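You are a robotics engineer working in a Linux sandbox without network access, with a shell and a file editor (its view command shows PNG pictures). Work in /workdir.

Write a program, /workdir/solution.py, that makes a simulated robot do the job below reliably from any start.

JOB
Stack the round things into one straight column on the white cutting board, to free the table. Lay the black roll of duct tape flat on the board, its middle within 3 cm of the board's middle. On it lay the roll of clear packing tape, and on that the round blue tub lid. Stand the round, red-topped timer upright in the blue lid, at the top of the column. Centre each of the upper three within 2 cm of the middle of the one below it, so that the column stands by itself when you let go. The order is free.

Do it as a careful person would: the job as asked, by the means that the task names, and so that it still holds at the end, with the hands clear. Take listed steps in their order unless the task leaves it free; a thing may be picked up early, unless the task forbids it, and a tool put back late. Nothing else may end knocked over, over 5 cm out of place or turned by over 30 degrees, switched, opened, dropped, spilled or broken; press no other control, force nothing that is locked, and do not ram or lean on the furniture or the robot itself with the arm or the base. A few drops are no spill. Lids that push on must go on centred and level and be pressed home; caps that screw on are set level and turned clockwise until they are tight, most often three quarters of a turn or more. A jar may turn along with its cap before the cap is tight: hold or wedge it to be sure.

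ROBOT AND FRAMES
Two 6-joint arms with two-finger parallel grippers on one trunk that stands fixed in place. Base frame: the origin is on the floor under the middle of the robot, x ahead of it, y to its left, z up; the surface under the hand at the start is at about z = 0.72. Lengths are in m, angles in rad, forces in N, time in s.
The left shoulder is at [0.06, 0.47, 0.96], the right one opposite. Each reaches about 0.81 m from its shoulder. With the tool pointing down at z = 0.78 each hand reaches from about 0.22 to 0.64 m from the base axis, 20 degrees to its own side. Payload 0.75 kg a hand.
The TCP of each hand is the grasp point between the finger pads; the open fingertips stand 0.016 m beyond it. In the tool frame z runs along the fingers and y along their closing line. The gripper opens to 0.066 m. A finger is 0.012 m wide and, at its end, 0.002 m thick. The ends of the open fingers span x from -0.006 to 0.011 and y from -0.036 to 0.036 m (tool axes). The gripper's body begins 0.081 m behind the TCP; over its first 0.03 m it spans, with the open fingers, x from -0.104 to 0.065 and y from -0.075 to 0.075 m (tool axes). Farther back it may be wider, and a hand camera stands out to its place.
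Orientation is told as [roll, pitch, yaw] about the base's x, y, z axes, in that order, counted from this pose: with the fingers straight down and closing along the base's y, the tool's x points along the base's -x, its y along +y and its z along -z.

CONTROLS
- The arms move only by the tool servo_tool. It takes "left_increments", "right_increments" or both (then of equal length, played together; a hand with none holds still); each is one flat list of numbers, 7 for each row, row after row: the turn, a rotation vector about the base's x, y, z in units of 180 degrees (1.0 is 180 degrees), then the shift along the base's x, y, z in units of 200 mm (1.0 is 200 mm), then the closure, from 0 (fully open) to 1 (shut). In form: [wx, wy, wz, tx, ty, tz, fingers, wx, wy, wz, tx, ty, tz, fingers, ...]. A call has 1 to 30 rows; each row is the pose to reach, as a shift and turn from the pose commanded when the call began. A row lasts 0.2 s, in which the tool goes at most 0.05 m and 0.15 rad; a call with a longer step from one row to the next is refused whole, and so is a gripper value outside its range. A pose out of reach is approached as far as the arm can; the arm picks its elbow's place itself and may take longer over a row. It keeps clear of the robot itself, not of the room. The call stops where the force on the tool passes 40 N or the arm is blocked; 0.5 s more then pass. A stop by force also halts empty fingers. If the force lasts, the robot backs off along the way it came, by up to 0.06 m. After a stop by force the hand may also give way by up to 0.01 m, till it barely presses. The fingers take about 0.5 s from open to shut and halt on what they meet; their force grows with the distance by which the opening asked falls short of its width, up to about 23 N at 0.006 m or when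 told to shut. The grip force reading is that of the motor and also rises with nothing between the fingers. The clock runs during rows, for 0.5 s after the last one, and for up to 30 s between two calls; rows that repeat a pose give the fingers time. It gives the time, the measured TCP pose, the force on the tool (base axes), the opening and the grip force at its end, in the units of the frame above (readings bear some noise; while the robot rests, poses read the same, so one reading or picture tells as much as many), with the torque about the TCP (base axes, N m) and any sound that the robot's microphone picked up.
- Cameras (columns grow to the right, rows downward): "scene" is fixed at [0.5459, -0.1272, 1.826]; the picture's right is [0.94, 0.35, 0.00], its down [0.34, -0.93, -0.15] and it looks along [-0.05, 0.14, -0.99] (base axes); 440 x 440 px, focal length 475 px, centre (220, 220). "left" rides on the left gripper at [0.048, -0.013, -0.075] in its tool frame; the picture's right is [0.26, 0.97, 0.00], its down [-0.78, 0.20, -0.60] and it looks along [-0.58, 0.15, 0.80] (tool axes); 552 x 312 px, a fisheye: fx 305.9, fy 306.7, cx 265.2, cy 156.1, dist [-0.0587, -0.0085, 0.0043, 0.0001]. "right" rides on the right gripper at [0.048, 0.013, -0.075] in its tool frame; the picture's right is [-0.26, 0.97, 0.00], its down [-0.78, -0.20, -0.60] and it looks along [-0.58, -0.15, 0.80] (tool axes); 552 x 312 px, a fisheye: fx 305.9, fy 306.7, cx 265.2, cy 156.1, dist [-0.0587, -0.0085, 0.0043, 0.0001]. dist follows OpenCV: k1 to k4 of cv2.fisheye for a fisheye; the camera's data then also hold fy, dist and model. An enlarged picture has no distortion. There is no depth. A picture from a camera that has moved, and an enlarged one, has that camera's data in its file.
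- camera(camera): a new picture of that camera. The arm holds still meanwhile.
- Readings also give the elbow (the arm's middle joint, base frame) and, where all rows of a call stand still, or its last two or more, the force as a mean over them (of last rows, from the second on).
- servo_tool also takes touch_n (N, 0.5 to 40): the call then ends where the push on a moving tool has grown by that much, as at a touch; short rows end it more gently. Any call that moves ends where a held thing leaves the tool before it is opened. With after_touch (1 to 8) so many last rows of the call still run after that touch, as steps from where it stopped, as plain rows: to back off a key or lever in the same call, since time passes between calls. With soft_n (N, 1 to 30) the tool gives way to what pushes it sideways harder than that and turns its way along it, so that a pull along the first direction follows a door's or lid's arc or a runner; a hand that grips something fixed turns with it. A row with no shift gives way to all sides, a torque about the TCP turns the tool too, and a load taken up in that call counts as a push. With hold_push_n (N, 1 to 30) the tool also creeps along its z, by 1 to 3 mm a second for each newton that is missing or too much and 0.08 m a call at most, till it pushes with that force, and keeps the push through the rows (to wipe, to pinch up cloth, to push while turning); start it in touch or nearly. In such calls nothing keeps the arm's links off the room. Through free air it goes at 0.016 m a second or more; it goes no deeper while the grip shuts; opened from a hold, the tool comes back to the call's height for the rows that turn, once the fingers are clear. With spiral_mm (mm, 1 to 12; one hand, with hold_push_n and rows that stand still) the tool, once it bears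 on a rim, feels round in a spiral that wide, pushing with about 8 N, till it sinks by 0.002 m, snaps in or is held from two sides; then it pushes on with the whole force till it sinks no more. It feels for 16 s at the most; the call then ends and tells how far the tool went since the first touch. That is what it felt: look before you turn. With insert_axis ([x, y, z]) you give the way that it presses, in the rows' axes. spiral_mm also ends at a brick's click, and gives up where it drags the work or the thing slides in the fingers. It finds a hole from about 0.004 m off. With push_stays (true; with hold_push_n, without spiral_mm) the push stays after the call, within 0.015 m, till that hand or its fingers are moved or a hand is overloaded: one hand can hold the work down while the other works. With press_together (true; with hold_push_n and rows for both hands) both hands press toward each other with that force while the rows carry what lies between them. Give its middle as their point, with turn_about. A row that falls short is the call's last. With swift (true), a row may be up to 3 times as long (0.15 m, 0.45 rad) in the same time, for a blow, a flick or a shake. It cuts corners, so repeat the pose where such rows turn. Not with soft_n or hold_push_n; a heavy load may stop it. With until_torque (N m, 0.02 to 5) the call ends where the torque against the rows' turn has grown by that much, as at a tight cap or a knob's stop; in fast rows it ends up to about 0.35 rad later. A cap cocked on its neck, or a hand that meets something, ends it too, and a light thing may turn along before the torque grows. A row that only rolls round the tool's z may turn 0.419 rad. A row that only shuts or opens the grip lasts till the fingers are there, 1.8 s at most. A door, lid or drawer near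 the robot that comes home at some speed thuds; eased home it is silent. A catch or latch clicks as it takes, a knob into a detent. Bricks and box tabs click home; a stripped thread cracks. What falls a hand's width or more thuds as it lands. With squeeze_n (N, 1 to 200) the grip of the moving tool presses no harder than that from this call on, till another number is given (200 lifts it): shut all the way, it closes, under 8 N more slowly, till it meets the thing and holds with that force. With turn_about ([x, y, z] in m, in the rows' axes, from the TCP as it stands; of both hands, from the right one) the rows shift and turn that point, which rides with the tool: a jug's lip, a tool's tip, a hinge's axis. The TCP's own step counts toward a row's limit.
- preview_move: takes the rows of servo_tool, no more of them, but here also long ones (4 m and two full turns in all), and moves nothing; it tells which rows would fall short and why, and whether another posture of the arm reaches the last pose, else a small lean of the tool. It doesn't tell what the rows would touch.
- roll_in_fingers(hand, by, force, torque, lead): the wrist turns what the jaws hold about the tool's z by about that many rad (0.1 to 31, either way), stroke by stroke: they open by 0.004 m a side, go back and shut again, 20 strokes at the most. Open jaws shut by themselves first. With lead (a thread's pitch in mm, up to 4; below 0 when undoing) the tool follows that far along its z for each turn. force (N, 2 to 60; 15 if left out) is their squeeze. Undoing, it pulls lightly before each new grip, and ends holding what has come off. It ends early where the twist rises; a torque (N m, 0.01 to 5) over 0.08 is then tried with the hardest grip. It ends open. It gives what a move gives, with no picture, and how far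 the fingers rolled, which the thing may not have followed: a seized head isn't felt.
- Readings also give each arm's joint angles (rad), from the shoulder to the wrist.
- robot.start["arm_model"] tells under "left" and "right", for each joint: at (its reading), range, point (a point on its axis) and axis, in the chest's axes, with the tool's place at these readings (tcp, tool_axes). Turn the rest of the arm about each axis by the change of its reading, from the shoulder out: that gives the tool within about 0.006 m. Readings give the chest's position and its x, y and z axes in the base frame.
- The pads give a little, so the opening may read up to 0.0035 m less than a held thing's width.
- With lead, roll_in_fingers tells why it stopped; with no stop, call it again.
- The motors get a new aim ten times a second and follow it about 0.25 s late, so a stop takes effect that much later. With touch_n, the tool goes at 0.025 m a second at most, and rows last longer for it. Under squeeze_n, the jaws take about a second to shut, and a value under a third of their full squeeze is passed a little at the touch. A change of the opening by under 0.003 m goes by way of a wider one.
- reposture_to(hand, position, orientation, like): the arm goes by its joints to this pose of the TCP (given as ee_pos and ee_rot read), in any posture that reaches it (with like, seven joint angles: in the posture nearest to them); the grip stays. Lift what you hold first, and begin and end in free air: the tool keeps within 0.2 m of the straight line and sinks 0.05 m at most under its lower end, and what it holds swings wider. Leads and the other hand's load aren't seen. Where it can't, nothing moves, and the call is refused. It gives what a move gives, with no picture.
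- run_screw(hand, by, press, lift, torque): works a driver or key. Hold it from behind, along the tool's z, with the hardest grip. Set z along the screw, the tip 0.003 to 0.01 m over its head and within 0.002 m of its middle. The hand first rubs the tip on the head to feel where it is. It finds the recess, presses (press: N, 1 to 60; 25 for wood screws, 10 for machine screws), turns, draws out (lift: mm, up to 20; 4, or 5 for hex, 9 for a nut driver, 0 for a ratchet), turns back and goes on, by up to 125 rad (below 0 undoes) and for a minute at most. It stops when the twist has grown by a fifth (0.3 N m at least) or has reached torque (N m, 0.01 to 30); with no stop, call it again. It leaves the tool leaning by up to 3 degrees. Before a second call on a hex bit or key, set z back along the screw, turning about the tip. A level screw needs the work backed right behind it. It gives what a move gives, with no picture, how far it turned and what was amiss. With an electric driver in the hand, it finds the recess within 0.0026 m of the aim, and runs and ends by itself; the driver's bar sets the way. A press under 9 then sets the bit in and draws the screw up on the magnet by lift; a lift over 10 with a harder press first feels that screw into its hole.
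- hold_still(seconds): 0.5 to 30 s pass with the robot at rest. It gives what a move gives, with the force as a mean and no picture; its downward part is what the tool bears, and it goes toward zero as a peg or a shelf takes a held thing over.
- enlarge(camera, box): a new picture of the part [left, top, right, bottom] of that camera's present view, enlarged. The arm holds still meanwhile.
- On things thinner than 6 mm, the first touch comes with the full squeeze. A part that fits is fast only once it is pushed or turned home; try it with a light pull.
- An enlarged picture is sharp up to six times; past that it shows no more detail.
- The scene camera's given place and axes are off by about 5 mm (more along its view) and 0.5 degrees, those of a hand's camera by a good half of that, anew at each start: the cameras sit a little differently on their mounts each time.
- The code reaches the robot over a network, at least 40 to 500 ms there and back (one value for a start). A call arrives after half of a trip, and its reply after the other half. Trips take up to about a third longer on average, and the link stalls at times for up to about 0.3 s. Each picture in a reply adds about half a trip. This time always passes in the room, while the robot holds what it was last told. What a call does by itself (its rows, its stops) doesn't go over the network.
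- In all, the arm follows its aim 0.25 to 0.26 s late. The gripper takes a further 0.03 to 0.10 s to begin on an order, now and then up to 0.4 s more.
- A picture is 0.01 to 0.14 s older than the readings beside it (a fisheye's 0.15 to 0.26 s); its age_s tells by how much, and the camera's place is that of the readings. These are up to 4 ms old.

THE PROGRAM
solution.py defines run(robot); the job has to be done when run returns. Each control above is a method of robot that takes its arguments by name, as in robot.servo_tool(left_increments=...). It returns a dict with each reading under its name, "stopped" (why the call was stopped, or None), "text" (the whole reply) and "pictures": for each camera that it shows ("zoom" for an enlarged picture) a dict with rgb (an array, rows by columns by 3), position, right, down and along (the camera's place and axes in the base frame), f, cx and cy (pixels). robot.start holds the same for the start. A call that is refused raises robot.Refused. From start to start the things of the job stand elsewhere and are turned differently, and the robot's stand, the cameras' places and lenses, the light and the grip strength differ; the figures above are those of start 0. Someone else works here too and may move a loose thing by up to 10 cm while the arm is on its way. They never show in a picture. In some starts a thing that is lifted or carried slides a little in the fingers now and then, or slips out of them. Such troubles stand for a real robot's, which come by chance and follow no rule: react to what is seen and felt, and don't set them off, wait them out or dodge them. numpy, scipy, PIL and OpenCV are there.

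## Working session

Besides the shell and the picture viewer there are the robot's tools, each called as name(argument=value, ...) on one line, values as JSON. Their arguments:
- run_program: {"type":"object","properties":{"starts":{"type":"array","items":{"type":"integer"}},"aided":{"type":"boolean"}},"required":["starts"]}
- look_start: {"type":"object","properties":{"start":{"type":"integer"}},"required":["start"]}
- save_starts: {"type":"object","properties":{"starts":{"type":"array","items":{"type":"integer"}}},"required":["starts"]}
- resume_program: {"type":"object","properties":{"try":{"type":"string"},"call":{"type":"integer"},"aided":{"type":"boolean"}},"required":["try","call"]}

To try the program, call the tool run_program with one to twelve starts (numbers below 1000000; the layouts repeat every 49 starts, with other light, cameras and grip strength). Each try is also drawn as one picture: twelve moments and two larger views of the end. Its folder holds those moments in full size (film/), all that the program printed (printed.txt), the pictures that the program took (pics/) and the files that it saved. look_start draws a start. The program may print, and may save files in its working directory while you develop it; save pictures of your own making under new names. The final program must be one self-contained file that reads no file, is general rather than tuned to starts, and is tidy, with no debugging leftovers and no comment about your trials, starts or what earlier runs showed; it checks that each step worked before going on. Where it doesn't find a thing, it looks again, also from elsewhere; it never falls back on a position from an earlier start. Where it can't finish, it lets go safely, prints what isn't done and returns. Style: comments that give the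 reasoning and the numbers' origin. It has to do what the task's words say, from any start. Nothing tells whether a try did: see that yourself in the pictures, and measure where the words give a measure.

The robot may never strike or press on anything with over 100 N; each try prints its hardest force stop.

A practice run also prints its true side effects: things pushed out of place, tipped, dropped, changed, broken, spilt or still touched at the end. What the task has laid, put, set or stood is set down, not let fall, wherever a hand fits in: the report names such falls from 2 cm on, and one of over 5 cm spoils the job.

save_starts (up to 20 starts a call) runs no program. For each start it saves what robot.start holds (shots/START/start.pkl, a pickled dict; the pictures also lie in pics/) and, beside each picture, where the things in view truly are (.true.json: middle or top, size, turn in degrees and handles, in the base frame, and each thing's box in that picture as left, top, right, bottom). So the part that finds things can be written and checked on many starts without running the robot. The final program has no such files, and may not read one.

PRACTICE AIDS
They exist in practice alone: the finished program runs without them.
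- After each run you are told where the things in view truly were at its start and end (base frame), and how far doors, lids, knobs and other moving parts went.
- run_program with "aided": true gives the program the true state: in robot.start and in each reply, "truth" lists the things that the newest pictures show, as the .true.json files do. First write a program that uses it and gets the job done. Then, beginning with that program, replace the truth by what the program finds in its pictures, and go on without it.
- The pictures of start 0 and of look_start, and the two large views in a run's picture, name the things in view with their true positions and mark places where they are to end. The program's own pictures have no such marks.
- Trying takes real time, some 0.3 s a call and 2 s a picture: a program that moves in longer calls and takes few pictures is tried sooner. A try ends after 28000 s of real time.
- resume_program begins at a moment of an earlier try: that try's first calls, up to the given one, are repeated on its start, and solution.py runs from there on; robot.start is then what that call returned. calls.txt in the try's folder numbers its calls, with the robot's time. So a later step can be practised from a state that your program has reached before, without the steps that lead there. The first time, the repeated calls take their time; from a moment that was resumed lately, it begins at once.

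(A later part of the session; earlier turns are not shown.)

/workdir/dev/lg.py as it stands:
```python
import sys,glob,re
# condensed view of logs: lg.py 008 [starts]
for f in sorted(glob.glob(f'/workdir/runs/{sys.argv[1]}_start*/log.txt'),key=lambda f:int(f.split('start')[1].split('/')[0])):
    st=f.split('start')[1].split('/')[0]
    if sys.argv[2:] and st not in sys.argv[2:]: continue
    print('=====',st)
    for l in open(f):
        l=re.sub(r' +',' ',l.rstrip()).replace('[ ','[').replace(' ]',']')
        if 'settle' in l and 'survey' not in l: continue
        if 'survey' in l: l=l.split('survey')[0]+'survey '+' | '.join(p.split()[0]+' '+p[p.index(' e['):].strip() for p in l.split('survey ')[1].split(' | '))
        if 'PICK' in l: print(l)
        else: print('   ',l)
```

run_program(starts=[1,3,4,6,9,12,13,28], aided=true)

```text
start 1: the program ran to its end; ended at 294 s after 186 calls; force stops 0; side effects: none; picture: runs/009_start1/film.png
truly, at the start (base frame, m): duct tape middle [0.67, 0.301, 0.744], turned 88.0 degrees; cutting board top [0.525, -0.048, 0.731], turned -88.0 degrees; packing tape roll middle [0.419, 0.355, 0.744], turned 41.0 degrees; tub lid middle [0.69, -0.357, 0.729], turned -89.0 degrees; kitchen timer middle [0.418, -0.36, 0.737], turned -99.0 degrees; loose tape end middle [0.348, 0.347, 0.744], turned to 0.0 degrees (shut -12.0, open 100.0); steel ruler middle [0.502, 0.158, 0.721], turned -180.0 degrees; tape strip middle [0.594, 0.422, 0.72], turned -110.0 degrees; timer dial middle [0.418, -0.36, 0.768], turned to 0.0 degrees (shut 0.0, open 355.0); cutting board middle [0.525, -0.048, 0.726], turned -88.0 degrees
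truly, at the end (base frame, m): duct tape middle [0.531, -0.057, 0.755], turned 72.0 degrees; packing tape roll middle [0.531, -0.059, 0.803], turned -25.0 degrees; tub lid middle [0.535, -0.059, 0.836], turned -43.0 degrees; kitchen timer middle [0.529, -0.061, 0.849], turned -128.0 degrees; tape machine lever middle [0.418, -0.695, 0.833], turned to -0.0 degrees (shut 0.0, open 65.0); tape machine cover middle [0.363, -0.605, 0.799], turned to -0.0 degrees (shut 0.0, open 105.0); glue gun switch middle [0.411, -0.828, 0.83], slid to 0.0 (shut 0.0, open 0.007); glue stick in the gun middle [0.383, -0.877, 0.825], slid to 0.0 (shut 0.0, open 0.055); hot glue gun middle [0.428, -0.8, 0.774], turned 60.0 degrees; tape machine middle [0.408, -0.605, 0.76], turned -90.0 degrees; glue gun trigger middle [0.422, -0.81, 0.763], turned to -0.0 degrees (shut 0.0, open 20.0); pencil middle [0.43, -0.465, 0.724], turned 7.0 degrees; hot glue gun plug middle [0.41, -1.078, 0.86], turned 180.0 degrees; hot glue gun cord middle [0.407, -1.0, 0.744]; five-cornered cardboard offcut middle [0.505, -0.916, 0.722], turned -78.0 degrees; marker pen middle [0.615, -0.681, 0.729], turned -55.0 degrees
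truly, parts that move: loose tape end turns from -12 (shut) to 100 (open) degrees: 0 at the start, -1 to 0 on the way, -0.4 at the end; timer dial turns from 0 (shut) to 355 (open) degrees: 0 at the start, 0 to 0 on the way, 0 at the end; tape machine lever turns from 0 (shut) to 65 (open) degrees: -0 at the start, -0 to -0 on the way, -0 at the end; tape machine cover turns from 0 (shut) to 105 (open) degrees: -0 at the start, -0 to -0 on the way, -0 at the end; glue gun switch slides from 0 (shut) to 7 (open) mm: 0 at the start, 0 to 0 on the way, 0 at the end; glue stick in the gun slides from 0 (shut) to 55 (open) mm: 0 at the start, 0 to 0 on the way, 0 at the end; glue gun trigger turns from 0 (shut) to 20 (open) degrees: -0 at the start, -0 to -0 on the way, -0 at the end; bend of the front tape strip turns from 0 (shut) to 100 (open) degrees: -0.2 at the start, -0.2 to -0.2 on the way, -0.2 at the end
Looking again, since the left hand's camera does not show the duct tape where it was.
The column stands.

start 3: the program ran to its end; ended at 305 s after 176 calls; force stops 0; side effects: none; picture: runs/009_start3/film.png
truly, at the start (base frame, m): duct tape middle [0.696, 0.288, 0.744], turned 23.0 degrees; cutting board top [0.518, -0.048, 0.731], turned -88.0 degrees; packing tape roll middle [0.373, 0.262, 0.744], turned -38.0 degrees; tub lid middle [0.684, -0.336, 0.729], turned 166.0 degrees; kitchen timer middle [0.481, -0.346, 0.737], turned -136.0 degrees; cutting board middle [0.518, -0.048, 0.726], turned -88.0 degrees; timer dial middle [0.481, -0.346, 0.768], turned to 0.0 degrees (shut 0.0, open 355.0); loose tape end middle [0.352, 0.33, 0.744], turned to 0.0 degrees (shut -12.0, open 100.0); steel ruler middle [0.495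, 0.158, 0.721], turned -179.0 degrees; pencil middle [0.43, -0.465, 0.724], turned 7.0 degrees
truly, at the end (base frame, m): duct tape middle [0.52, -0.055, 0.755], turned 17.0 degrees; packing tape roll middle [0.52, -0.052, 0.803], turned -61.0 degrees; tub lid middle [0.524, -0.049, 0.836], turned -165.0 degrees; kitchen timer middle [0.521, -0.049, 0.849], turned -76.0 degrees; tape machine lever middle [0.418, -0.695, 0.833], turned to -0.0 degrees (shut 0.0, open 65.0); tape machine cover middle [0.363, -0.605, 0.799], turned to -0.0 degrees (shut 0.0, open 105.0); glue gun switch middle [0.412, -0.828, 0.83], slid to 0.0 (shut 0.0, open 0.007); glue stick in the gun middle [0.383, -0.877, 0.825], slid to 0.0 (shut 0.0, open 0.055); hot glue gun middle [0.428, -0.8, 0.774], turned 60.0 degrees; tape machine middle [0.408, -0.605, 0.76], turned -90.0 degrees; glue gun trigger middle [0.422, -0.81, 0.763], turned to -0.0 degrees (shut 0.0, open 20.0); pencil middle [0.43, -0.465, 0.724], turned 7.0 degrees; hot glue gun plug middle [0.41, -1.078, 0.86], turned -180.0 degrees; hot glue gun cord middle [0.407, -1.0, 0.744]; five-cornered cardboard offcut middle [0.505, -0.916, 0.722], turned -78.0 degrees; cardboard patch middle [0.6, -0.762, 0.722], turned -5.0 degrees
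truly, parts that move: timer dial turns from 0 (shut) to 355 (open) degrees: 0 at the start, 0 to 0 on the way, 0 at the end; loose tape end turns from -12 (shut) to 100 (open) degrees: 0 at the start, -0.5 to 0 on the way, -0.3 at the end; tape machine lever turns from 0 (shut) to 65 (open) degrees: -0 at the start, -0 to -0 on the way, -0 at the end; tape machine cover turns from 0 (shut) to 105 (open) degrees: -0 at the start, -0 to -0 on the way, -0 at the end; glue gun trigger turns from 0 (shut) to 20 (open) degrees: -0 at the start, -0 to -0 on the way, -0 at the end; bend of the front tape strip turns from 0 (shut) to 100 (open) degrees: -0.2 at the start, -0.2 to -0.2 on the way, -0.2 at the end; end of the front tape strip turns from 0 (shut) to 150 (open) degrees: -0.1 at the start, -0.1 to -0.1 on the way, -0.1 at the end; end of the middle tape strip turns from 0 (shut) to 150 (open) degrees: -24 at the start, -24 to -24 on the way, -24 at the end
Looking again, since the left hand's camera does not show the packing tape where it was.
The column stands.

start 4: the program ran to its end; ended at 311 s after 200 calls; force stops 0; side effects: none; picture: runs/009_start4/film.png
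truly, at the start (base frame, m): duct tape middle [0.486, 0.243, 0.744], turned 46.0 degrees; cutting board top [0.479, -0.122, 0.731], turned -88.0 degrees; packing tape roll middle [0.32, 0.191, 0.744], turned 4.0 degrees; tub lid middle [0.647, -0.371, 0.729], turned 171.0 degrees; kitchen timer middle [0.485, -0.343, 0.737], turned -107.0 degrees; cutting board middle [0.479, -0.122, 0.726], turned -88.0 degrees; loose tape end middle [0.259, 0.228, 0.744], turned to 0.0 degrees (shut -12.0, open 100.0); steel ruler middle [0.456, 0.085, 0.721], turned -180.0 degrees; timer dial middle [0.485, -0.343, 0.768], turned to 0.0 degrees (shut 0.0, open 355.0); pencil middle [0.43, -0.465, 0.724], turned 7.0 degrees
truly, at the end (base frame, m): duct tape middle [0.482, -0.117, 0.755], turned 6.0 degrees; packing tape roll middle [0.487, -0.116, 0.803], turned -31.0 degrees; tub lid middle [0.487, -0.113, 0.836], turned 174.0 degrees; kitchen timer middle [0.491, -0.114, 0.849], turned -83.0 degrees; tape machine lever middle [0.418, -0.695, 0.833], turned to -0.0 degrees (shut 0.0, open 65.0); tape machine cover middle [0.363, -0.605, 0.799], turned to -0.0 degrees (shut 0.0, open 105.0); glue gun switch middle [0.411, -0.828, 0.83], slid to 0.0 (shut 0.0, open 0.007); glue stick in the gun middle [0.383, -0.877, 0.825], slid to 0.0 (shut 0.0, open 0.055); hot glue gun middle [0.428, -0.8, 0.774], turned 60.0 degrees; tape machine middle [0.408, -0.605, 0.76], turned -90.0 degrees; glue gun trigger middle [0.422, -0.81, 0.763], turned to -0.0 degrees (shut 0.0, open 20.0); pencil middle [0.43, -0.465, 0.724], turned 7.0 degrees; hot glue gun plug middle [0.41, -1.078, 0.86], turned 180.0 degrees; hot glue gun cord middle [0.407, -1.0, 0.744]; five-cornered cardboard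 offcut middle [0.505, -0.916, 0.722], turned -78.0 degrees; cardboard patch middle [0.6, -0.762, 0.722], turned -5.0 degrees
truly, parts that move: loose tape end turns from -12 (shut) to 100 (open) degrees: 0 at the start, -1.2 to 0.2 on the way, -1.2 at the end; timer dial turns from 0 (shut) to 355 (open) degrees: 0 at the start, 0 to 0 on the way, 0 at the end; tape machine lever turns from 0 (shut) to 65 (open) degrees: -0 at the start, -0 to -0 on the way, -0 at the end; tape machine cover turns from 0 (shut) to 105 (open) degrees: -0 at the start, -0 to -0 on the way, -0 at the end; glue stick in the gun slides from 0 (shut) to 55 (open) mm: 0 at the start, 0 to 0 on the way, 0 at the end; glue gun trigger turns from 0 (shut) to 20 (open) degrees: -0 at the start, -0 to -0 on the way, -0 at the end; end of the front tape strip turns from 0 (shut) to 150 (open) degrees: -0.1 at the start, -0.1 to -0.1 on the way, -0.1 at the end; bend of the front tape strip turns from 0 (shut) to 100 (open) degrees: -0.2 at the start, -0.2 to -0.2 on the way, -0.2 at the end
Looking again, since the right hand's camera does not show the duct tape where it was.
The column stands.

start 6: the program ran to its end; ended at 848 s after 477 calls; force stops 0; side effects: tape roll doesn't lie flat; picture: runs/009_start6/film.png
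truly, at the start (base frame, m): duct tape middle [0.596, 0.325, 0.744], turned 106.0 degrees; cutting board top [0.549, -0.001, 0.731], turned -85.0 degrees; packing tape roll middle [0.428, 0.37, 0.744], turned 68.0 degrees; tub lid middle [0.678, -0.274, 0.729], turned 98.0 degrees; kitchen timer middle [0.469, -0.231, 0.737], turned 73.0 degrees; loose tape end middle [0.369, 0.331, 0.744], turned to 0.0 degrees (shut -12.0, open 100.0); timer dial middle [0.469, -0.231, 0.768], turned to 0.0 degrees (shut 0.0, open 355.0); cutting board middle [0.549, -0.001, 0.726], turned -85.0 degrees; steel ruler middle [0.501, 0.208, 0.721], turned -180.0 degrees
truly, at the end (base frame, m): duct tape middle [0.56, -0.003, 0.755], turned 139.0 degrees; cutting board top [0.55, 0.01, 0.731], turned -87.0 degrees; packing tape roll middle [0.489, -0.052, 0.788], turned -60.0 degrees; tub lid middle [0.546, 0.107, 0.741], turned 136.0 degrees; tape machine lever middle [0.418, -0.645, 0.833], turned to -0.0 degrees (shut 0.0, open 65.0); glue gun switch middle [0.411, -0.778, 0.83], slid to 0.0 (shut 0.0, open 0.007); glue stick in the gun middle [0.383, -0.827, 0.825], slid to 0.0 (shut 0.0, open 0.055); tape machine cover middle [0.363, -0.555, 0.799], turned to -0.0 degrees (shut 0.0, open 105.0); hot glue gun middle [0.428, -0.75, 0.774], turned 60.0 degrees; glue gun trigger middle [0.422, -0.76, 0.763], turned to -0.0 degrees (shut 0.0, open 20.0); part-used tape roll middle [0.361, -0.555, 0.764], turned -60.0 degrees; tape machine middle [0.408, -0.555, 0.76], turned -90.0 degrees; hot glue gun plug middle [0.41, -1.028, 0.86], turned 180.0 degrees; hot glue gun cord middle [0.407, -0.95, 0.744]; five-cornered cardboard offcut middle [0.505, -0.866, 0.722], turned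 -78.0 degrees; pencil middle [0.43, -0.415, 0.724], turned 7.0 degrees
truly, parts that move: loose tape end turns from -12 (shut) to 100 (open) degrees: 0 at the start, 0 to 100 on the way, 100 at the end; timer dial turns from 0 (shut) to 355 (open) degrees: 0 at the start, 0 to 9 on the way, 1 at the end; tape machine lever turns from 0 (shut) to 65 (open) degrees: -0 at the start, -0 to -0 on the way, -0 at the end; glue gun switch slides from 0 (shut) to 7 (open) mm: 0 at the start, 0 to 0 on the way, 0 at the end; glue stick in the gun slides from 0 (shut) to 55 (open) mm: 0 at the start, 0 to 0 on the way, 0 at the end; tape machine cover turns from 0 (shut) to 105 (open) degrees: -0 at the start, -0 to -0 on the way, -0 at the end; glue gun trigger turns from 0 (shut) to 20 (open) degrees: -0 at the start, -0 to -0 on the way, -0 at the end; bend of the front tape strip turns from 0 (shut) to 100 (open) degrees: -0.2 at the start, -0.2 to -0.2 on the way, -0.2 at the end
Looking again, since no camera shows the timer standing on the table.
Looking again, since no camera shows the packing tape standing on the table.
Looking again, since no camera shows the packing tape standing on the table.
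Looking again, since no camera shows the timer standing on the table.
Looking again, since no camera shows the timer standing on the table.
Looking again, since no camera shows the packing tape standing on the table.
Looking again, since no camera shows the packing tape standing on the table.
Looking again, since no camera shows the packing tape standing on the table.
Looking again, since no camera shows the packing tape standing on the table.
Looking again, since no camera shows the packing tape standing on the table.
Not done.

start 9: the program ran to its end; ended at 324 s after 206 calls; force stops 0; side effects: none; picture: runs/009_start9/film.png
truly, at the start (base frame, m): duct tape middle [0.754, 0.347, 0.744], turned -147.0 degrees; cutting board top [0.529, -0.029, 0.731], turned -88.0 degrees; packing tape roll middle [0.37, 0.319, 0.744], turned 87.0 degrees; tub lid middle [0.683, -0.277, 0.729], turned -162.0 degrees; kitchen timer middle [0.544, -0.245, 0.737], turned 94.0 degrees; cutting board middle [0.529, -0.029, 0.726], turned -88.0 degrees; timer dial middle [0.544, -0.245, 0.768], turned to 0.0 degrees (shut 0.0, open 355.0); loose tape end middle [0.326, 0.263, 0.744], turned to 0.0 degrees (shut -12.0, open 100.0); steel ruler middle [0.506, 0.178, 0.721], turned -180.0 degrees; pencil middle [0.48, -0.415, 0.724], turned 7.0 degrees
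truly, at the end (base frame, m): duct tape middle [0.522, -0.075, 0.755], turned -160.0 degrees; packing tape roll middle [0.525, -0.072, 0.803], turned 77.0 degrees; tub lid middle [0.53, -0.07, 0.836], turned -142.0 degrees; kitchen timer middle [0.526, -0.071, 0.849], turned 125.0 degrees; tape machine lever middle [0.468, -0.645, 0.833], turned to -0.0 degrees (shut 0.0, open 65.0); glue gun switch middle [0.461, -0.778, 0.83], slid to 0.0 (shut 0.0, open 0.007); glue stick in the gun middle [0.433, -0.827, 0.825], slid to 0.0 (shut 0.0, open 0.055); tape machine cover middle [0.413, -0.555, 0.799], turned to -0.0 degrees (shut 0.0, open 105.0); hot glue gun middle [0.478, -0.75, 0.774], turned 60.0 degrees; glue gun trigger middle [0.472, -0.76, 0.763], turned to -0.0 degrees (shut 0.0, open 20.0); tape machine middle [0.458, -0.555, 0.76], turned -90.0 degrees; hot glue gun plug middle [0.46, -1.028, 0.86], turned 180.0 degrees; hot glue gun cord middle [0.457, -0.95, 0.744]; five-cornered cardboard offcut middle [0.555, -0.866, 0.722], turned -78.0 degrees; pencil middle [0.48, -0.415, 0.724], turned 7.0 degrees
truly, parts that move: timer dial turns from 0 (shut) to 355 (open) degrees: 0 at the start, 0 to 0 on the way, 0 at the end; loose tape end turns from -12 (shut) to 100 (open) degrees: 0 at the start, -0.1 to 0.6 on the way, 0.6 at the end; tape machine lever turns from 0 (shut) to 65 (open) degrees: -0 at the start, -0 to -0 on the way, -0 at the end; glue gun switch slides from 0 (shut) to 7 (open) mm: 0 at the start, 0 to 0 on the way, 0 at the end; glue stick in the gun slides from 0 (shut) to 55 (open) mm: 0 at the start, 0 to 0 on the way, 0 at the end; tape machine cover turns from 0 (shut) to 105 (open) degrees: -0 at the start, -0 to -0 on the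 way, -0 at the end; end of the front tape strip turns from 0 (shut) to 150 (open) degrees: -0.1 at the start, -0.1 to -0.1 on the way, -0.1 at the end; end of the middle tape strip turns from 0 (shut) to 150 (open) degrees: -24 at the start, -24 to -24 on the way, -24 at the end
Looking again, since the right hand's camera does not show the duct tape where it was.
The column stands.

start 12: the program ran to its end; ended at 270 s after 179 calls; force stops 0; side effects: none; picture: runs/009_start12/film.png
truly, at the start (base frame, m): duct tape middle [0.617, 0.272, 0.744], turned -88.0 degrees; cutting board top [0.479, -0.178, 0.731], turned -88.0 degrees; packing tape roll middle [0.359, 0.144, 0.744], turned -150.0 degrees; tub lid middle [0.609, -0.429, 0.729], turned -165.0 degrees; kitchen timer middle [0.385, -0.407, 0.737], turned -90.0 degrees; timer dial middle [0.385, -0.407, 0.768], turned to 0.0 degrees (shut 0.0, open 355.0); cutting board middle [0.479, -0.178, 0.726], turned -88.0 degrees; steel ruler middle [0.456, 0.029, 0.721], turned -179.0 degrees; pencil middle [0.43, -0.515, 0.724], turned 7.0 degrees
truly, at the end (base frame, m): duct tape middle [0.483, -0.174, 0.755], turned -126.0 degrees; tub lid middle [0.485, -0.172, 0.836], turned -172.0 degrees; kitchen timer middle [0.486, -0.17, 0.849], turned -64.0 degrees; tape machine cover middle [0.363, -0.655, 0.799], turned to -0.0 degrees (shut 0.0, open 105.0); tape machine lever middle [0.418, -0.745, 0.833], turned to -0.0 degrees (shut 0.0, open 65.0); glue gun switch middle [0.412, -0.878, 0.83], slid to 0.0 (shut 0.0, open 0.007); tape machine middle [0.408, -0.655, 0.76], turned -90.0 degrees; glue stick in the gun middle [0.383, -0.927, 0.825], slid to 0.0 (shut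 0.0, open 0.055); hot glue gun middle [0.428, -0.85, 0.774], turned 60.0 degrees; glue gun trigger middle [0.422, -0.86, 0.763], turned to -0.0 degrees (shut 0.0, open 20.0); pencil middle [0.43, -0.515, 0.724], turned 7.0 degrees; marker pen middle [0.615, -0.731, 0.729], turned -55.0 degrees; cardboard strip middle [0.575, -0.535, 0.722], turned 3.0 degrees; cardboard patch middle [0.6, -0.812, 0.722], turned -5.0 degrees
truly, parts that move: timer dial turns from 0 (shut) to 355 (open) degrees: 0 at the start, 0 to 0 on the way, 0 at the end; tape machine cover turns from 0 (shut) to 105 (open) degrees: -0 at the start, -0 to -0 on the way, -0 at the end; tape machine lever turns from 0 (shut) to 65 (open) degrees: -0 at the start, -0 to -0 on the way, -0 at the end; glue stick in the gun slides from 0 (shut) to 55 (open) mm: 0 at the start, 0 to 0 on the way, 0 at the end; glue gun trigger turns from 0 (shut) to 20 (open) degrees: -0 at the start, -0 to -0 on the way, -0 at the end; bend of the front tape strip turns from 0 (shut) to 100 (open) degrees: -0.2 at the start, -0.2 to -0.2 on the way, -0.2 at the end; end of the front tape strip turns from 0 (shut) to 150 (open) degrees: -0.1 at the start, -0.1 to -0.1 on the way, -0.1 at the end; loose tape end turns from -12 (shut) to 100 (open) degrees: 0 at the start, -12 to 0 on the way, -10.4 at the end
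The column stands.

start 13: the program ran to its end; ended at 367 s after 216 calls; force stops 0; side effects: none; picture: runs/009_start13/film.png
truly, at the start (base frame, m): duct tape middle [0.657, 0.17, 0.744], turned 166.0 degrees; cutting board top [0.584, -0.131, 0.731], turned -88.0 degrees; packing tape roll middle [0.563, 0.326, 0.744], turned -90.0 degrees; tub lid middle [0.638, -0.382, 0.729], turned 103.0 degrees; kitchen timer middle [0.361, -0.408, 0.737], turned 90.0 degrees; steel ruler middle [0.456, 0.06, 0.721], turned -179.0 degrees; cutting board middle [0.584, -0.131, 0.726], turned -88.0 degrees; timer dial middle [0.361, -0.408, 0.768], turned to 0.0 degrees (shut 0.0, open 355.0)
truly, at the end (base frame, m): duct tape middle [0.59, -0.135, 0.755], turned 117.0 degrees; packing tape roll middle [0.592, -0.13, 0.803], turned 178.0 degrees; tub lid middle [0.591, -0.128, 0.836], turned 89.0 degrees; kitchen timer middle [0.588, -0.133, 0.849], turned 175.0 degrees; tape machine lever middle [0.418, -0.695, 0.833], turned to -0.0 degrees (shut 0.0, open 65.0); tape machine cover middle [0.363, -0.605, 0.799], turned to -0.0 degrees (shut 0.0, open 105.0); glue gun switch middle [0.412, -0.828, 0.83], slid to 0.0 (shut 0.0, open 0.007); glue stick in the gun middle [0.383, -0.877, 0.825], slid to 0.0 (shut 0.0, open 0.055); hot glue gun middle [0.428, -0.8, 0.774], turned 60.0 degrees; tape machine middle [0.408, -0.605, 0.76], turned -90.0 degrees; glue gun trigger middle [0.422, -0.81, 0.763], turned to -0.0 degrees (shut 0.0, open 20.0); pencil middle [0.43, -0.465, 0.724], turned 7.0 degrees; hot glue gun cord middle [0.407, -1.0, 0.744]; hot glue gun plug middle [0.41, -1.078, 0.86], turned -180.0 degrees; five-cornered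 cardboard offcut middle [0.505, -0.916, 0.722], turned -78.0 degrees; cardboard patch middle [0.6, -0.762, 0.722], turned -5.0 degrees
truly, parts that move: timer dial turns from 0 (shut) to 355 (open) degrees: 0 at the start, 0 to 0 on the way, 0 at the end; tape machine lever turns from 0 (shut) to 65 (open) degrees: -0 at the start, -0 to -0 on the way, -0 at the end; tape machine cover turns from 0 (shut) to 105 (open) degrees: -0 at the start, -0 to -0 on the way, -0 at the end; glue gun switch slides from 0 (shut) to 7 (open) mm: 0 at the start, 0 to 0 on the way, 0 at the end; glue stick in the gun slides from 0 (shut) to 55 (open) mm: 0 at the start, 0 to 0 on the way, 0 at the end; glue gun trigger turns from 0 (shut) to 20 (open) degrees: -0 at the start, -0 to -0 on the way, -0 at the end; loose tape end turns from -12 (shut) to 100 (open) degrees: 0 at the start, 0 to 0.5 on the way, 0.1 at the end; end of the front tape strip turns from 0 (shut) to 150 (open) degrees: -0.1 at the start, -0.1 to -0.1 on the way, -0.1 at the end
Looking again, since the left hand's camera does not show the packing tape where it was.
The column stands.

start 28: the program ran to its end; ended at 308 s after 199 calls; force stops 0; side effects: none; picture: runs/009_start28/film.png
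truly, at the start (base frame, m): duct tape middle [0.535, 0.399, 0.744], turned 174.0 degrees; cutting board top [0.556, -0.013, 0.731], turned -87.0 degrees; packing tape roll middle [0.375, 0.384, 0.744], turned 44.0 degrees; tub lid middle [0.624, -0.305, 0.729], turned -34.0 degrees; kitchen timer middle [0.382, -0.31, 0.737], turned 169.0 degrees; loose tape end middle [0.305, 0.373, 0.744], turned to 0.0 degrees (shut -12.0, open 100.0); timer dial middle [0.382, -0.31, 0.768], turned to 0.0 degrees (shut 0.0, open 355.0); steel ruler middle [0.481, 0.208, 0.721], turned -180.0 degrees; cutting board middle [0.556, -0.013, 0.726], turned -87.0 degrees
truly, at the end (base frame, m): duct tape middle [0.559, -0.007, 0.755], turned 51.0 degrees; cutting board top [0.556, -0.013, 0.731], turned -87.0 degrees; packing tape roll middle [0.557, -0.001, 0.803], turned 115.0 degrees; tub lid middle [0.551, 0.003, 0.836], turned 39.0 degrees; kitchen timer middle [0.549, -0.003, 0.849], turned -109.0 degrees; tape machine lever middle [0.468, -0.645, 0.833], turned to -0.0 degrees (shut 0.0, open 65.0); glue gun switch middle [0.461, -0.778, 0.83], slid to 0.0 (shut 0.0, open 0.007); glue stick in the gun middle [0.433, -0.827, 0.825], slid to 0.0 (shut 0.0, open 0.055); tape machine cover middle [0.413, -0.555, 0.799], turned to -0.0 degrees (shut 0.0, open 105.0); hot glue gun middle [0.478, -0.75, 0.774], turned 60.0 degrees; glue gun trigger middle [0.472, -0.76, 0.763], turned to -0.0 degrees (shut 0.0, open 20.0); tape machine middle [0.458, -0.555, 0.76], turned -90.0 degrees; hot glue gun plug middle [0.46, -1.028, 0.86], turned 180.0 degrees; hot glue gun cord middle [0.457, -0.95, 0.744]; five-cornered cardboard offcut middle [0.555, -0.866, 0.722], turned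 -78.0 degrees; pencil middle [0.48, -0.415, 0.724], turned 7.0 degrees
truly, parts that move: loose tape end turns from -12 (shut) to 100 (open) degrees: 0 at the start, -0.8 to 0.6 on the way, -0.8 at the end; timer dial turns from 0 (shut) to 355 (open) degrees: 0 at the start, 0 to 0 on the way, -0 at the end; tape machine lever turns from 0 (shut) to 65 (open) degrees: -0 at the start, -0 to -0 on the way, -0 at the end; glue stick in the gun slides from 0 (shut) to 55 (open) mm: 0 at the start, 0 to 0 on the way, 0 at the end; tape machine cover turns from 0 (shut) to 105 (open) degrees: -0 at the start, -0 to -0 on the way, -0 at the end; end of the front tape strip turns from 0 (shut) to 150 (open) degrees: -0.1 at the start, -0.1 to -0.1 on the way, -0.1 at the end; bend of the front tape strip turns from 0 (shut) to 100 (open) degrees: -0.2 at the start, -0.2 to -0.2 on the way, -0.2 at the end; glue gun switch slides from 0 (shut) to 7 (open) mm: 0 at the start, 0 to 0 on the way, 0 at the end
Looking again, since the left hand's camera does not show the packing tape where it was.
The column stands.
```

```bash
cd /workdir && ls && ls runs | tail -20 && wc -l src/* dev/*.py && python dev/lg.py 009 6 9
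```

```text
__pycache__
dev
pics
runs
shots
solution.py
src
start0
006_start13
006_start18
006_start19
006_start2
006_start3
006_start6
006_start9
007_start0
007_start2
008_start0
008_start2
008_start22
009_start1
009_start12
009_start13
009_start28
009_start3
009_start4
009_start6
009_start9
   50 src/10_head.py
  195 src/20_vision.py
  110 src/30_things.py
  210 src/40_arm.py
  140 src/50_plan.py
  208 src/60_hand.py
  237 src/70_job.py
   49 dev/base0.py
   19 dev/common.py
   46 dev/dims.py
   25 dev/e1.py
   24 dev/e2.py
   23 dev/e3.py
    5 dev/ed.py
   34 dev/fingerfit.py
   25 dev/kin.py
   12 dev/lg.py
   53 dev/lid.py
   12 dev/mont.py
   22 dev/p1.py
   12 dev/plot.py
   11 dev/sheet.py
   35 dev/t1.py
   36 dev/thingfit.py
   12 dev/v1.py
   16 dev/v2.py
   21 dev/v3.py
   23 dev/v4.py
   21 dev/v5.py
   56 dev/wrap.py
 1742 total
===== 6
    [7 10] survey duct e[5.8 -4.5 0.] l5/0 off333 | pack e[4.6 -4.7 0.] l0/0 off175 | tub e[7.9 -9.1 0.] l1/0 off696 | time e[6.2 -8.4 0.] l0/0 off215
[7 10] PICK duct tape left cost 0.60 tilt 0.67 side 1 h -0.79->-0.44 [601.8 320.5 720.] -> [555.3 -9.2 731.5] want [12. 48. 35.5]
    [9 22] sight d [0.6 12. 2.] e [6.4 7.4 2.]
    [14 28] sight d [3.9 -2.5 2.1] e [10.3 4.9 4.2]
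    [16 29] sight d [-0.1 -0.3 0.5] e [10.2 4.6 4.6]
    [19 35] gripped w 21.4 tcp-true [7. 53.9 39.6] F 32.7
    [24 44] carried w 19.9 tcp-true [4. 59.3 40.7] tilt 15
    [32 53] feel True [-0.6 -1.5 -1.5 -1.3 -0.4]
    [32 53] down at [4.6 0.1 13.6] w 20.1
    [41 65] survey duct e[6.1 -6.2 0.5] l1/0 off14 | pack e[4.6 -4.7 0.] l0/0 off405 | tub e[8. -9.2 0.] l1/0 off696 | time e[6.1 -8.4 0.] l0/0 off215
[41 65] PICK packing tape left cost 0.82 tilt 0.67 side -1 h 0.70->-1.13 [432.6 365.3 720.] -> [567.1 -17.2 779.5] want [12. -45. 35.5]
    [43 72] sight d [-14.4 9.4 -3.3] e [-6.6 15.2 -3.3]
    [45 75] sight d [0.2 1.3 1.2] e [-6.4 16.5 -2.1]
    [48 81] gripped w 18.3 tcp-true [11.9 -30.3 31.1] F 33.4
    [55 93] carried w 17.2 tcp-true [-0.7 -34.2 32.8] tilt 7
    [66 103] feel True [-3.9 -0.3 -4.1 -2.4 -3.1 -1.9 0.3 -3.4 0.2 0.1]
    [66 103] down at [1. -1.8 3.9] w 16.9
    [74 116] survey duct e[6.1 -7.2 0.5] l1/0 off14 | pack e[6. -7.3 0.5] l1/0 off7 | tub e[8. -9.1 0.] l1/0 off290 | time e[6.1 -8.4 0.] l0/0 off215
[74 116] PICK tub lid right cost 0.38 tilt 0.67 side -1 h 0.44->0.52 [686. -283.1 720.] -> [561. -21.3 827.5] want [-1.1 -54. 25.5]
    [76 123] sight d [-9.3 -6.3 0.] e [1. 2.6 0.]
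    [79 127] sight d [-0.8 -6.2 0.] e [0.2 -3.7 0.]
    [83 130] sight d [-0.1 0.8 0.3] e [0.1 -2.9 0.4]
    [87 138] gripped w 3.0 tcp-true [-3.3 -56.2 25.1] F 33.1
    [91 146] carried w 1.6 tcp-true [-4.4 -56.5 31.6] tilt 4
    [99 154] feel True [-2.9 -3.1 -1.2 -1.1 -1. -0.5 0.]
    [99 154] down at [2.2 0.8 3.7] w 1.7
    [107 166] survey duct e[6.1 -7.2 0.5] l1/0 off14 | pack e[5. -7.3 0.5] l1/0 off7 | tub e[6.7 -5.1 -0.5] l5/0 off22 | time e[6.1 -8.4 0.] l0/0 off256
[107 166] PICK tub lid right cost 0.40 tilt 0.67 side -1 h 0.52->0.70 [573.7 -3.1 827.5] -> [561. -21.3 827.5] want [-1.1 -54. 25.5]
    [109 173] sight d [-1.2 6.8 0.3] e [-1.6 3.2 -0.2]
    [114 179] sight d [1.5 -7.9 -0.5] e [-0.1 -4.7 -0.8]
    [117 182] sight d [-0.8 -0.1 -0.6] e [-0.9 -4.7 -1.4]
    [121 189] gripped w 2.1 tcp-true [-3.5 -56.5 24.] F 33.3
    [124 192] carried w 2.0 tcp-true [-3.8 -55.8 27.5] tilt 2
    [137 203] feel True [0.2 -4. -2.8 -2.8 -2.3 -4.2 -2. -2. -1.6 -1. -0.6 -0.1]
    [137 203] down at [0.9 2.4 -0.8] w 1.7
    [145 216] survey duct e[6.1 -7.2 0.5] l1/0 off14 | pack e[5. -7.3 0.5] l1/0 off7 | tub e[6.4 -6.2 -0.5] l2/0 off6 | time e[6.1 -8.4 0.] l0/0 off229
[145 216] PICK timer right cost 0.48 tilt 0.60 side 0 h -0.35->0.70 [475.1 -239.4 720.] -> [556.4 -25.2 831.5] want [0. 0. 33.7]
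    [147 222] sight d [-0.2 1.5 -3.1] e [1. 0.4 -3.1]
    [152 228] sight d [1.2 -4.7 2.2] e [2.2 -4.3 -0.9]
    [154 229] sight d [-0.4 -0.1 -0.2] e [1.8 -4.4 -1.1]
    [157 235] gripped w 60.9 tcp-true [2.6 -4.6 32.5] F 33.2
    [160 242] carried w 60.6 tcp-true [-3.4 -2.9 66.6] tilt 1
    [170 252] feel True [-0.2 -0.7 -3.5 -3.2 -1.2 -0.2 -0.2]
    [170 252] down at [-6.4 -2.5 -20.] w 60.7
    [191 292] Looking again, since no camera shows the timer standing on the table.
    [229 364] Looking again, since no camera shows the packing tape standing on the table.
    [265 435] Looking again, since no camera shows the packing tape standing on the table.
    [281 464] Looking again, since no camera shows the timer standing on the table.
    [297 493] Looking again, since no camera shows the timer standing on the table.
    [333 567] Looking again, since no camera shows the packing tape standing on the table.
    [369 638] Looking again, since no camera shows the packing tape standing on the table.
    [405 708] Looking again, since no camera shows the packing tape standing on the table.
    [441 777] Looking again, since no camera shows the packing tape standing on the table.
    [477 848] Looking again, since no camera shows the packing tape standing on the table.
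    [477 848] Not done.
===== 9
    [7 10] survey duct e[0.2 3.6 0.] l0/0 off442 | pack e[-2.9 1.4 0.] l0/0 off388 | tub e[2.2 -0.9 0.] l1/0 off678 | time e[1.1 -1.2 0.] l1/0 off144
[7 10] PICK duct tape left cost 1.03 tilt 0.82 side 1 h 0.26->-0.17 [754.2 350.6 720.] -> [529.3 -29.8 731.5] want [12. 48. 40.1]
    [9 23] sight d [-0.4 -1.8 1.1] e [-0.2 1.8 1.1]
    [11 26] sight d [1.6 -7.1 1.3] e [1.4 -5.2 2.4]
    [14 29] sight d [-0.1 -0.4 -0.2] e [1.3 -5.6 2.2]
    [16 35] gripped w 23.6 tcp-true [6.5 38.9 41.7] F 33.0
    [22 46] carried w 20.5 tcp-true [-2.4 40.2 45.3] tilt 11
    [28 52] feel True [-0.3 0. 0. -0.4]
    [28 52] down at [3. 0.1 15.] w 20.6
    [38 67] survey duct e[0.4 -0.3 0.5] l7/0 off56 | pack e[-2.9 1.4 0.] l0/0 off394 | tub e[2.6 -0.7 0.] l1/0 off702 | time e[1.4 -1. 0.] l1/0 off146
[38 67] PICK duct tape right cost 0.14 tilt 0.38 side -1 h 0.17->0.61 [544.4 -31.3 731.5] -> [515.8 -79.9 731.5] want [7.1 -48. 35.8]
    [40 75] sight d [8.4 13.5 2.6] e [-13.1 59.5 3.1]
    [45 82] Looking again, since the right hand's camera does not show the duct tape where it was.
    [53 89] survey duct e[-0.1 -0.2 0.5] l1/0 off41 | pack e[-2.9 1.4 0.] l0/0 off448 | tub e[2.5 -0.5 0.] l1/0 off701 | time e[1.4 -1.1 0.] l1/0 off146
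[53 89] PICK duct tape right cost 0.02 tilt 0.30 side -1 h 0.52->0.61 [555.9 -86.2 731.5] -> [515.8 -79.9 731.5] want [6.6 -48. 35.6]
    [55 98] sight d [8.7 15.8 1.8] e [-2.1 8. 2.3]
    [59 103] sight d [0.3 -1.6 0.2] e [-1.8 6.4 2.5]
    [62 109] gripped w 17.0 tcp-true [3.9 -40.7 38.] F 33.0
    [65 112] carried w 17.0 tcp-true [4.3 -41.3 37.6] tilt 1
    [74 122] feel True [0.2 -3.8 -2.5 -1.8 0.1 0. 0.1]
    [74 122] down at [1.8 1.8 3.1] w 17.0
    [83 134] survey duct e[0.4 -0.4 0.5] l1/0 off7 | pack e[-2.9 1.4 0.] l0/0 off427 | tub e[2.5 -0.5 0.] l1/0 off701 | time e[1.4 -1.1 0.] l1/0 off146
[83 134] PICK packing tape left cost 1.03 tilt 0.15 side 1 h -0.35->-0.87 [367.1 320.4 720.] -> [389. -8.7 731.5] want [3.8 45. 35.]
    [85 140] sight d [5.3 6.5 -1.7] e [1.3 3.1 -1.7]
    [90 147] sight d [1.3 -5.6 1.2] e [2.5 -2.5 -0.5]
    [92 148] sight d [3.9 1.4 -5.7] e [6.4 -1.2 -6.1]
    [94 150] sight d [-3.6 -1.3 5.1] e [2.9 -2.4 -1.]
    [97 156] gripped w 14.5 tcp-true [4.3 42.6 34.3] F 33.2
    [99 162] carried w 14.5 tcp-true [4.8 44.5 31.7] tilt 1
    [108 171] feel True [-2.8 -2.4 -2.5 -3.5 -1.1 -0.1 -0.1 0.]
    [108 171] down at [0.3 0.4 -2.2] w 14.5
    [118 185] survey duct e[0.4 -0.5 0.5] l1/0 off7 | pack e[-1.2 -0.9 0.5] l0/0 off154 | tub e[2.5 -0.5 0.] l1/0 off421 | time e[1.4 -1.1 0.] l1/0 off146
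[118 185] PICK packing tape right cost 0.04 tilt 0.30 side 1 h 0.70->0.79 [385.8 -5.9 731.5] -> [522.4 -77.5 779.5] want [6.6 45. 35.6]
    [120 193] sight d [-3.5 11.2 3.3] e [-4.7 10.2 3.8]
    [123 198] sight d [1.6 -0.1 -0.7] e [-3.1 10.1 3.1]
    [127 205] gripped w 13.1 tcp-true [3.5 54.5 37.1] F 33.1
    [131 211] carried w 13.1 tcp-true [4.5 51.1 37.8] tilt 1
    [139 219] feel True [-2.6 -2.9 -2.5 -0.7 -0.2 0.1 0.1]
    [139 219] down at [2.9 0.5 2.4] w 13.1
    [148 232] survey duct e[0.4 -0.5 0.5] l1/0 off7 | pack e[-0.2 -0.7 0.5] l1/0 off4 | tub e[2.5 -0.6 0.] l1/0 off280 | time e[1.4 -1.1 0.] l1/0 off146
[148 232] PICK tub lid right cost 0.10 tilt 0.45 side -1 h 0.26->0.61 [679.5 -307.6 720.] -> [524.8 -74.7 827.5] want [-0.3 -54. 25.9]
    [150 240] sight d [1.5 0.9 2.9] e [0.4 5.1 2.9]
    [155 246] sight d [0.1 -2.1 -0.8] e [0.5 3. 2.1]
    [159 253] gripped w 2.8 tcp-true [-4.9 -49. 28.6] F 32.6
    [163 262] carried w 2.5 tcp-true [-4.1 -46.6 29.4] tilt 0
    [171 270] feel True [-4. -4.1 -3.5 -0.3 -0.1 -0.2 0.]
    [171 270] down at [1.5 1.7 3.5] w 2.5
    [178 281] survey duct e[0.4 -0.5 0.5] l1/0 off7 | pack e[-0.2 -0.7 0.5] l1/0 off4 | tub e[-0.1 -0.5 -0.5] l1/0 off4 | time e[1.4 -1.1 0.] l1/0 off198
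[178 281] PICK timer right cost 0.03 tilt 0.38 side 0 h 0.44->0.70 [538.4 -271.1 720.] -> [528.9 -73.5 831.5] want [0. 0. 33.8]
    [180 287] sight d [1.4 2. -0.3] e [-0.7 5.5 -0.3]
    [184 292] sight d [-0.1 0.9 2.7] e [-0.8 6.4 2.4]
    [187 298] gripped w 61.1 tcp-true [2.7 4.9 38.6] F 32.9
    [192 306] carried w 61.1 tcp-true [3.6 5.2 38.5] tilt 0
    [200 313] feel True [-3.2 -2.8 -3.1 -1. -0.1 0.1 0.1]
    [200 313] down at [2.3 3.4 4.7] w 61.1
    [206 323] survey duct e[0.4 -2.5 0.5] l1/0 off7 | pack e[-0.2 -2.7 0.5] l1/0 off4 | tub e[0.2 -0.9 0.5] l1/0 off7 | time e[-0.6 -1.6 -0.5] l1/0 off5
    [206 323] The column stands.
```

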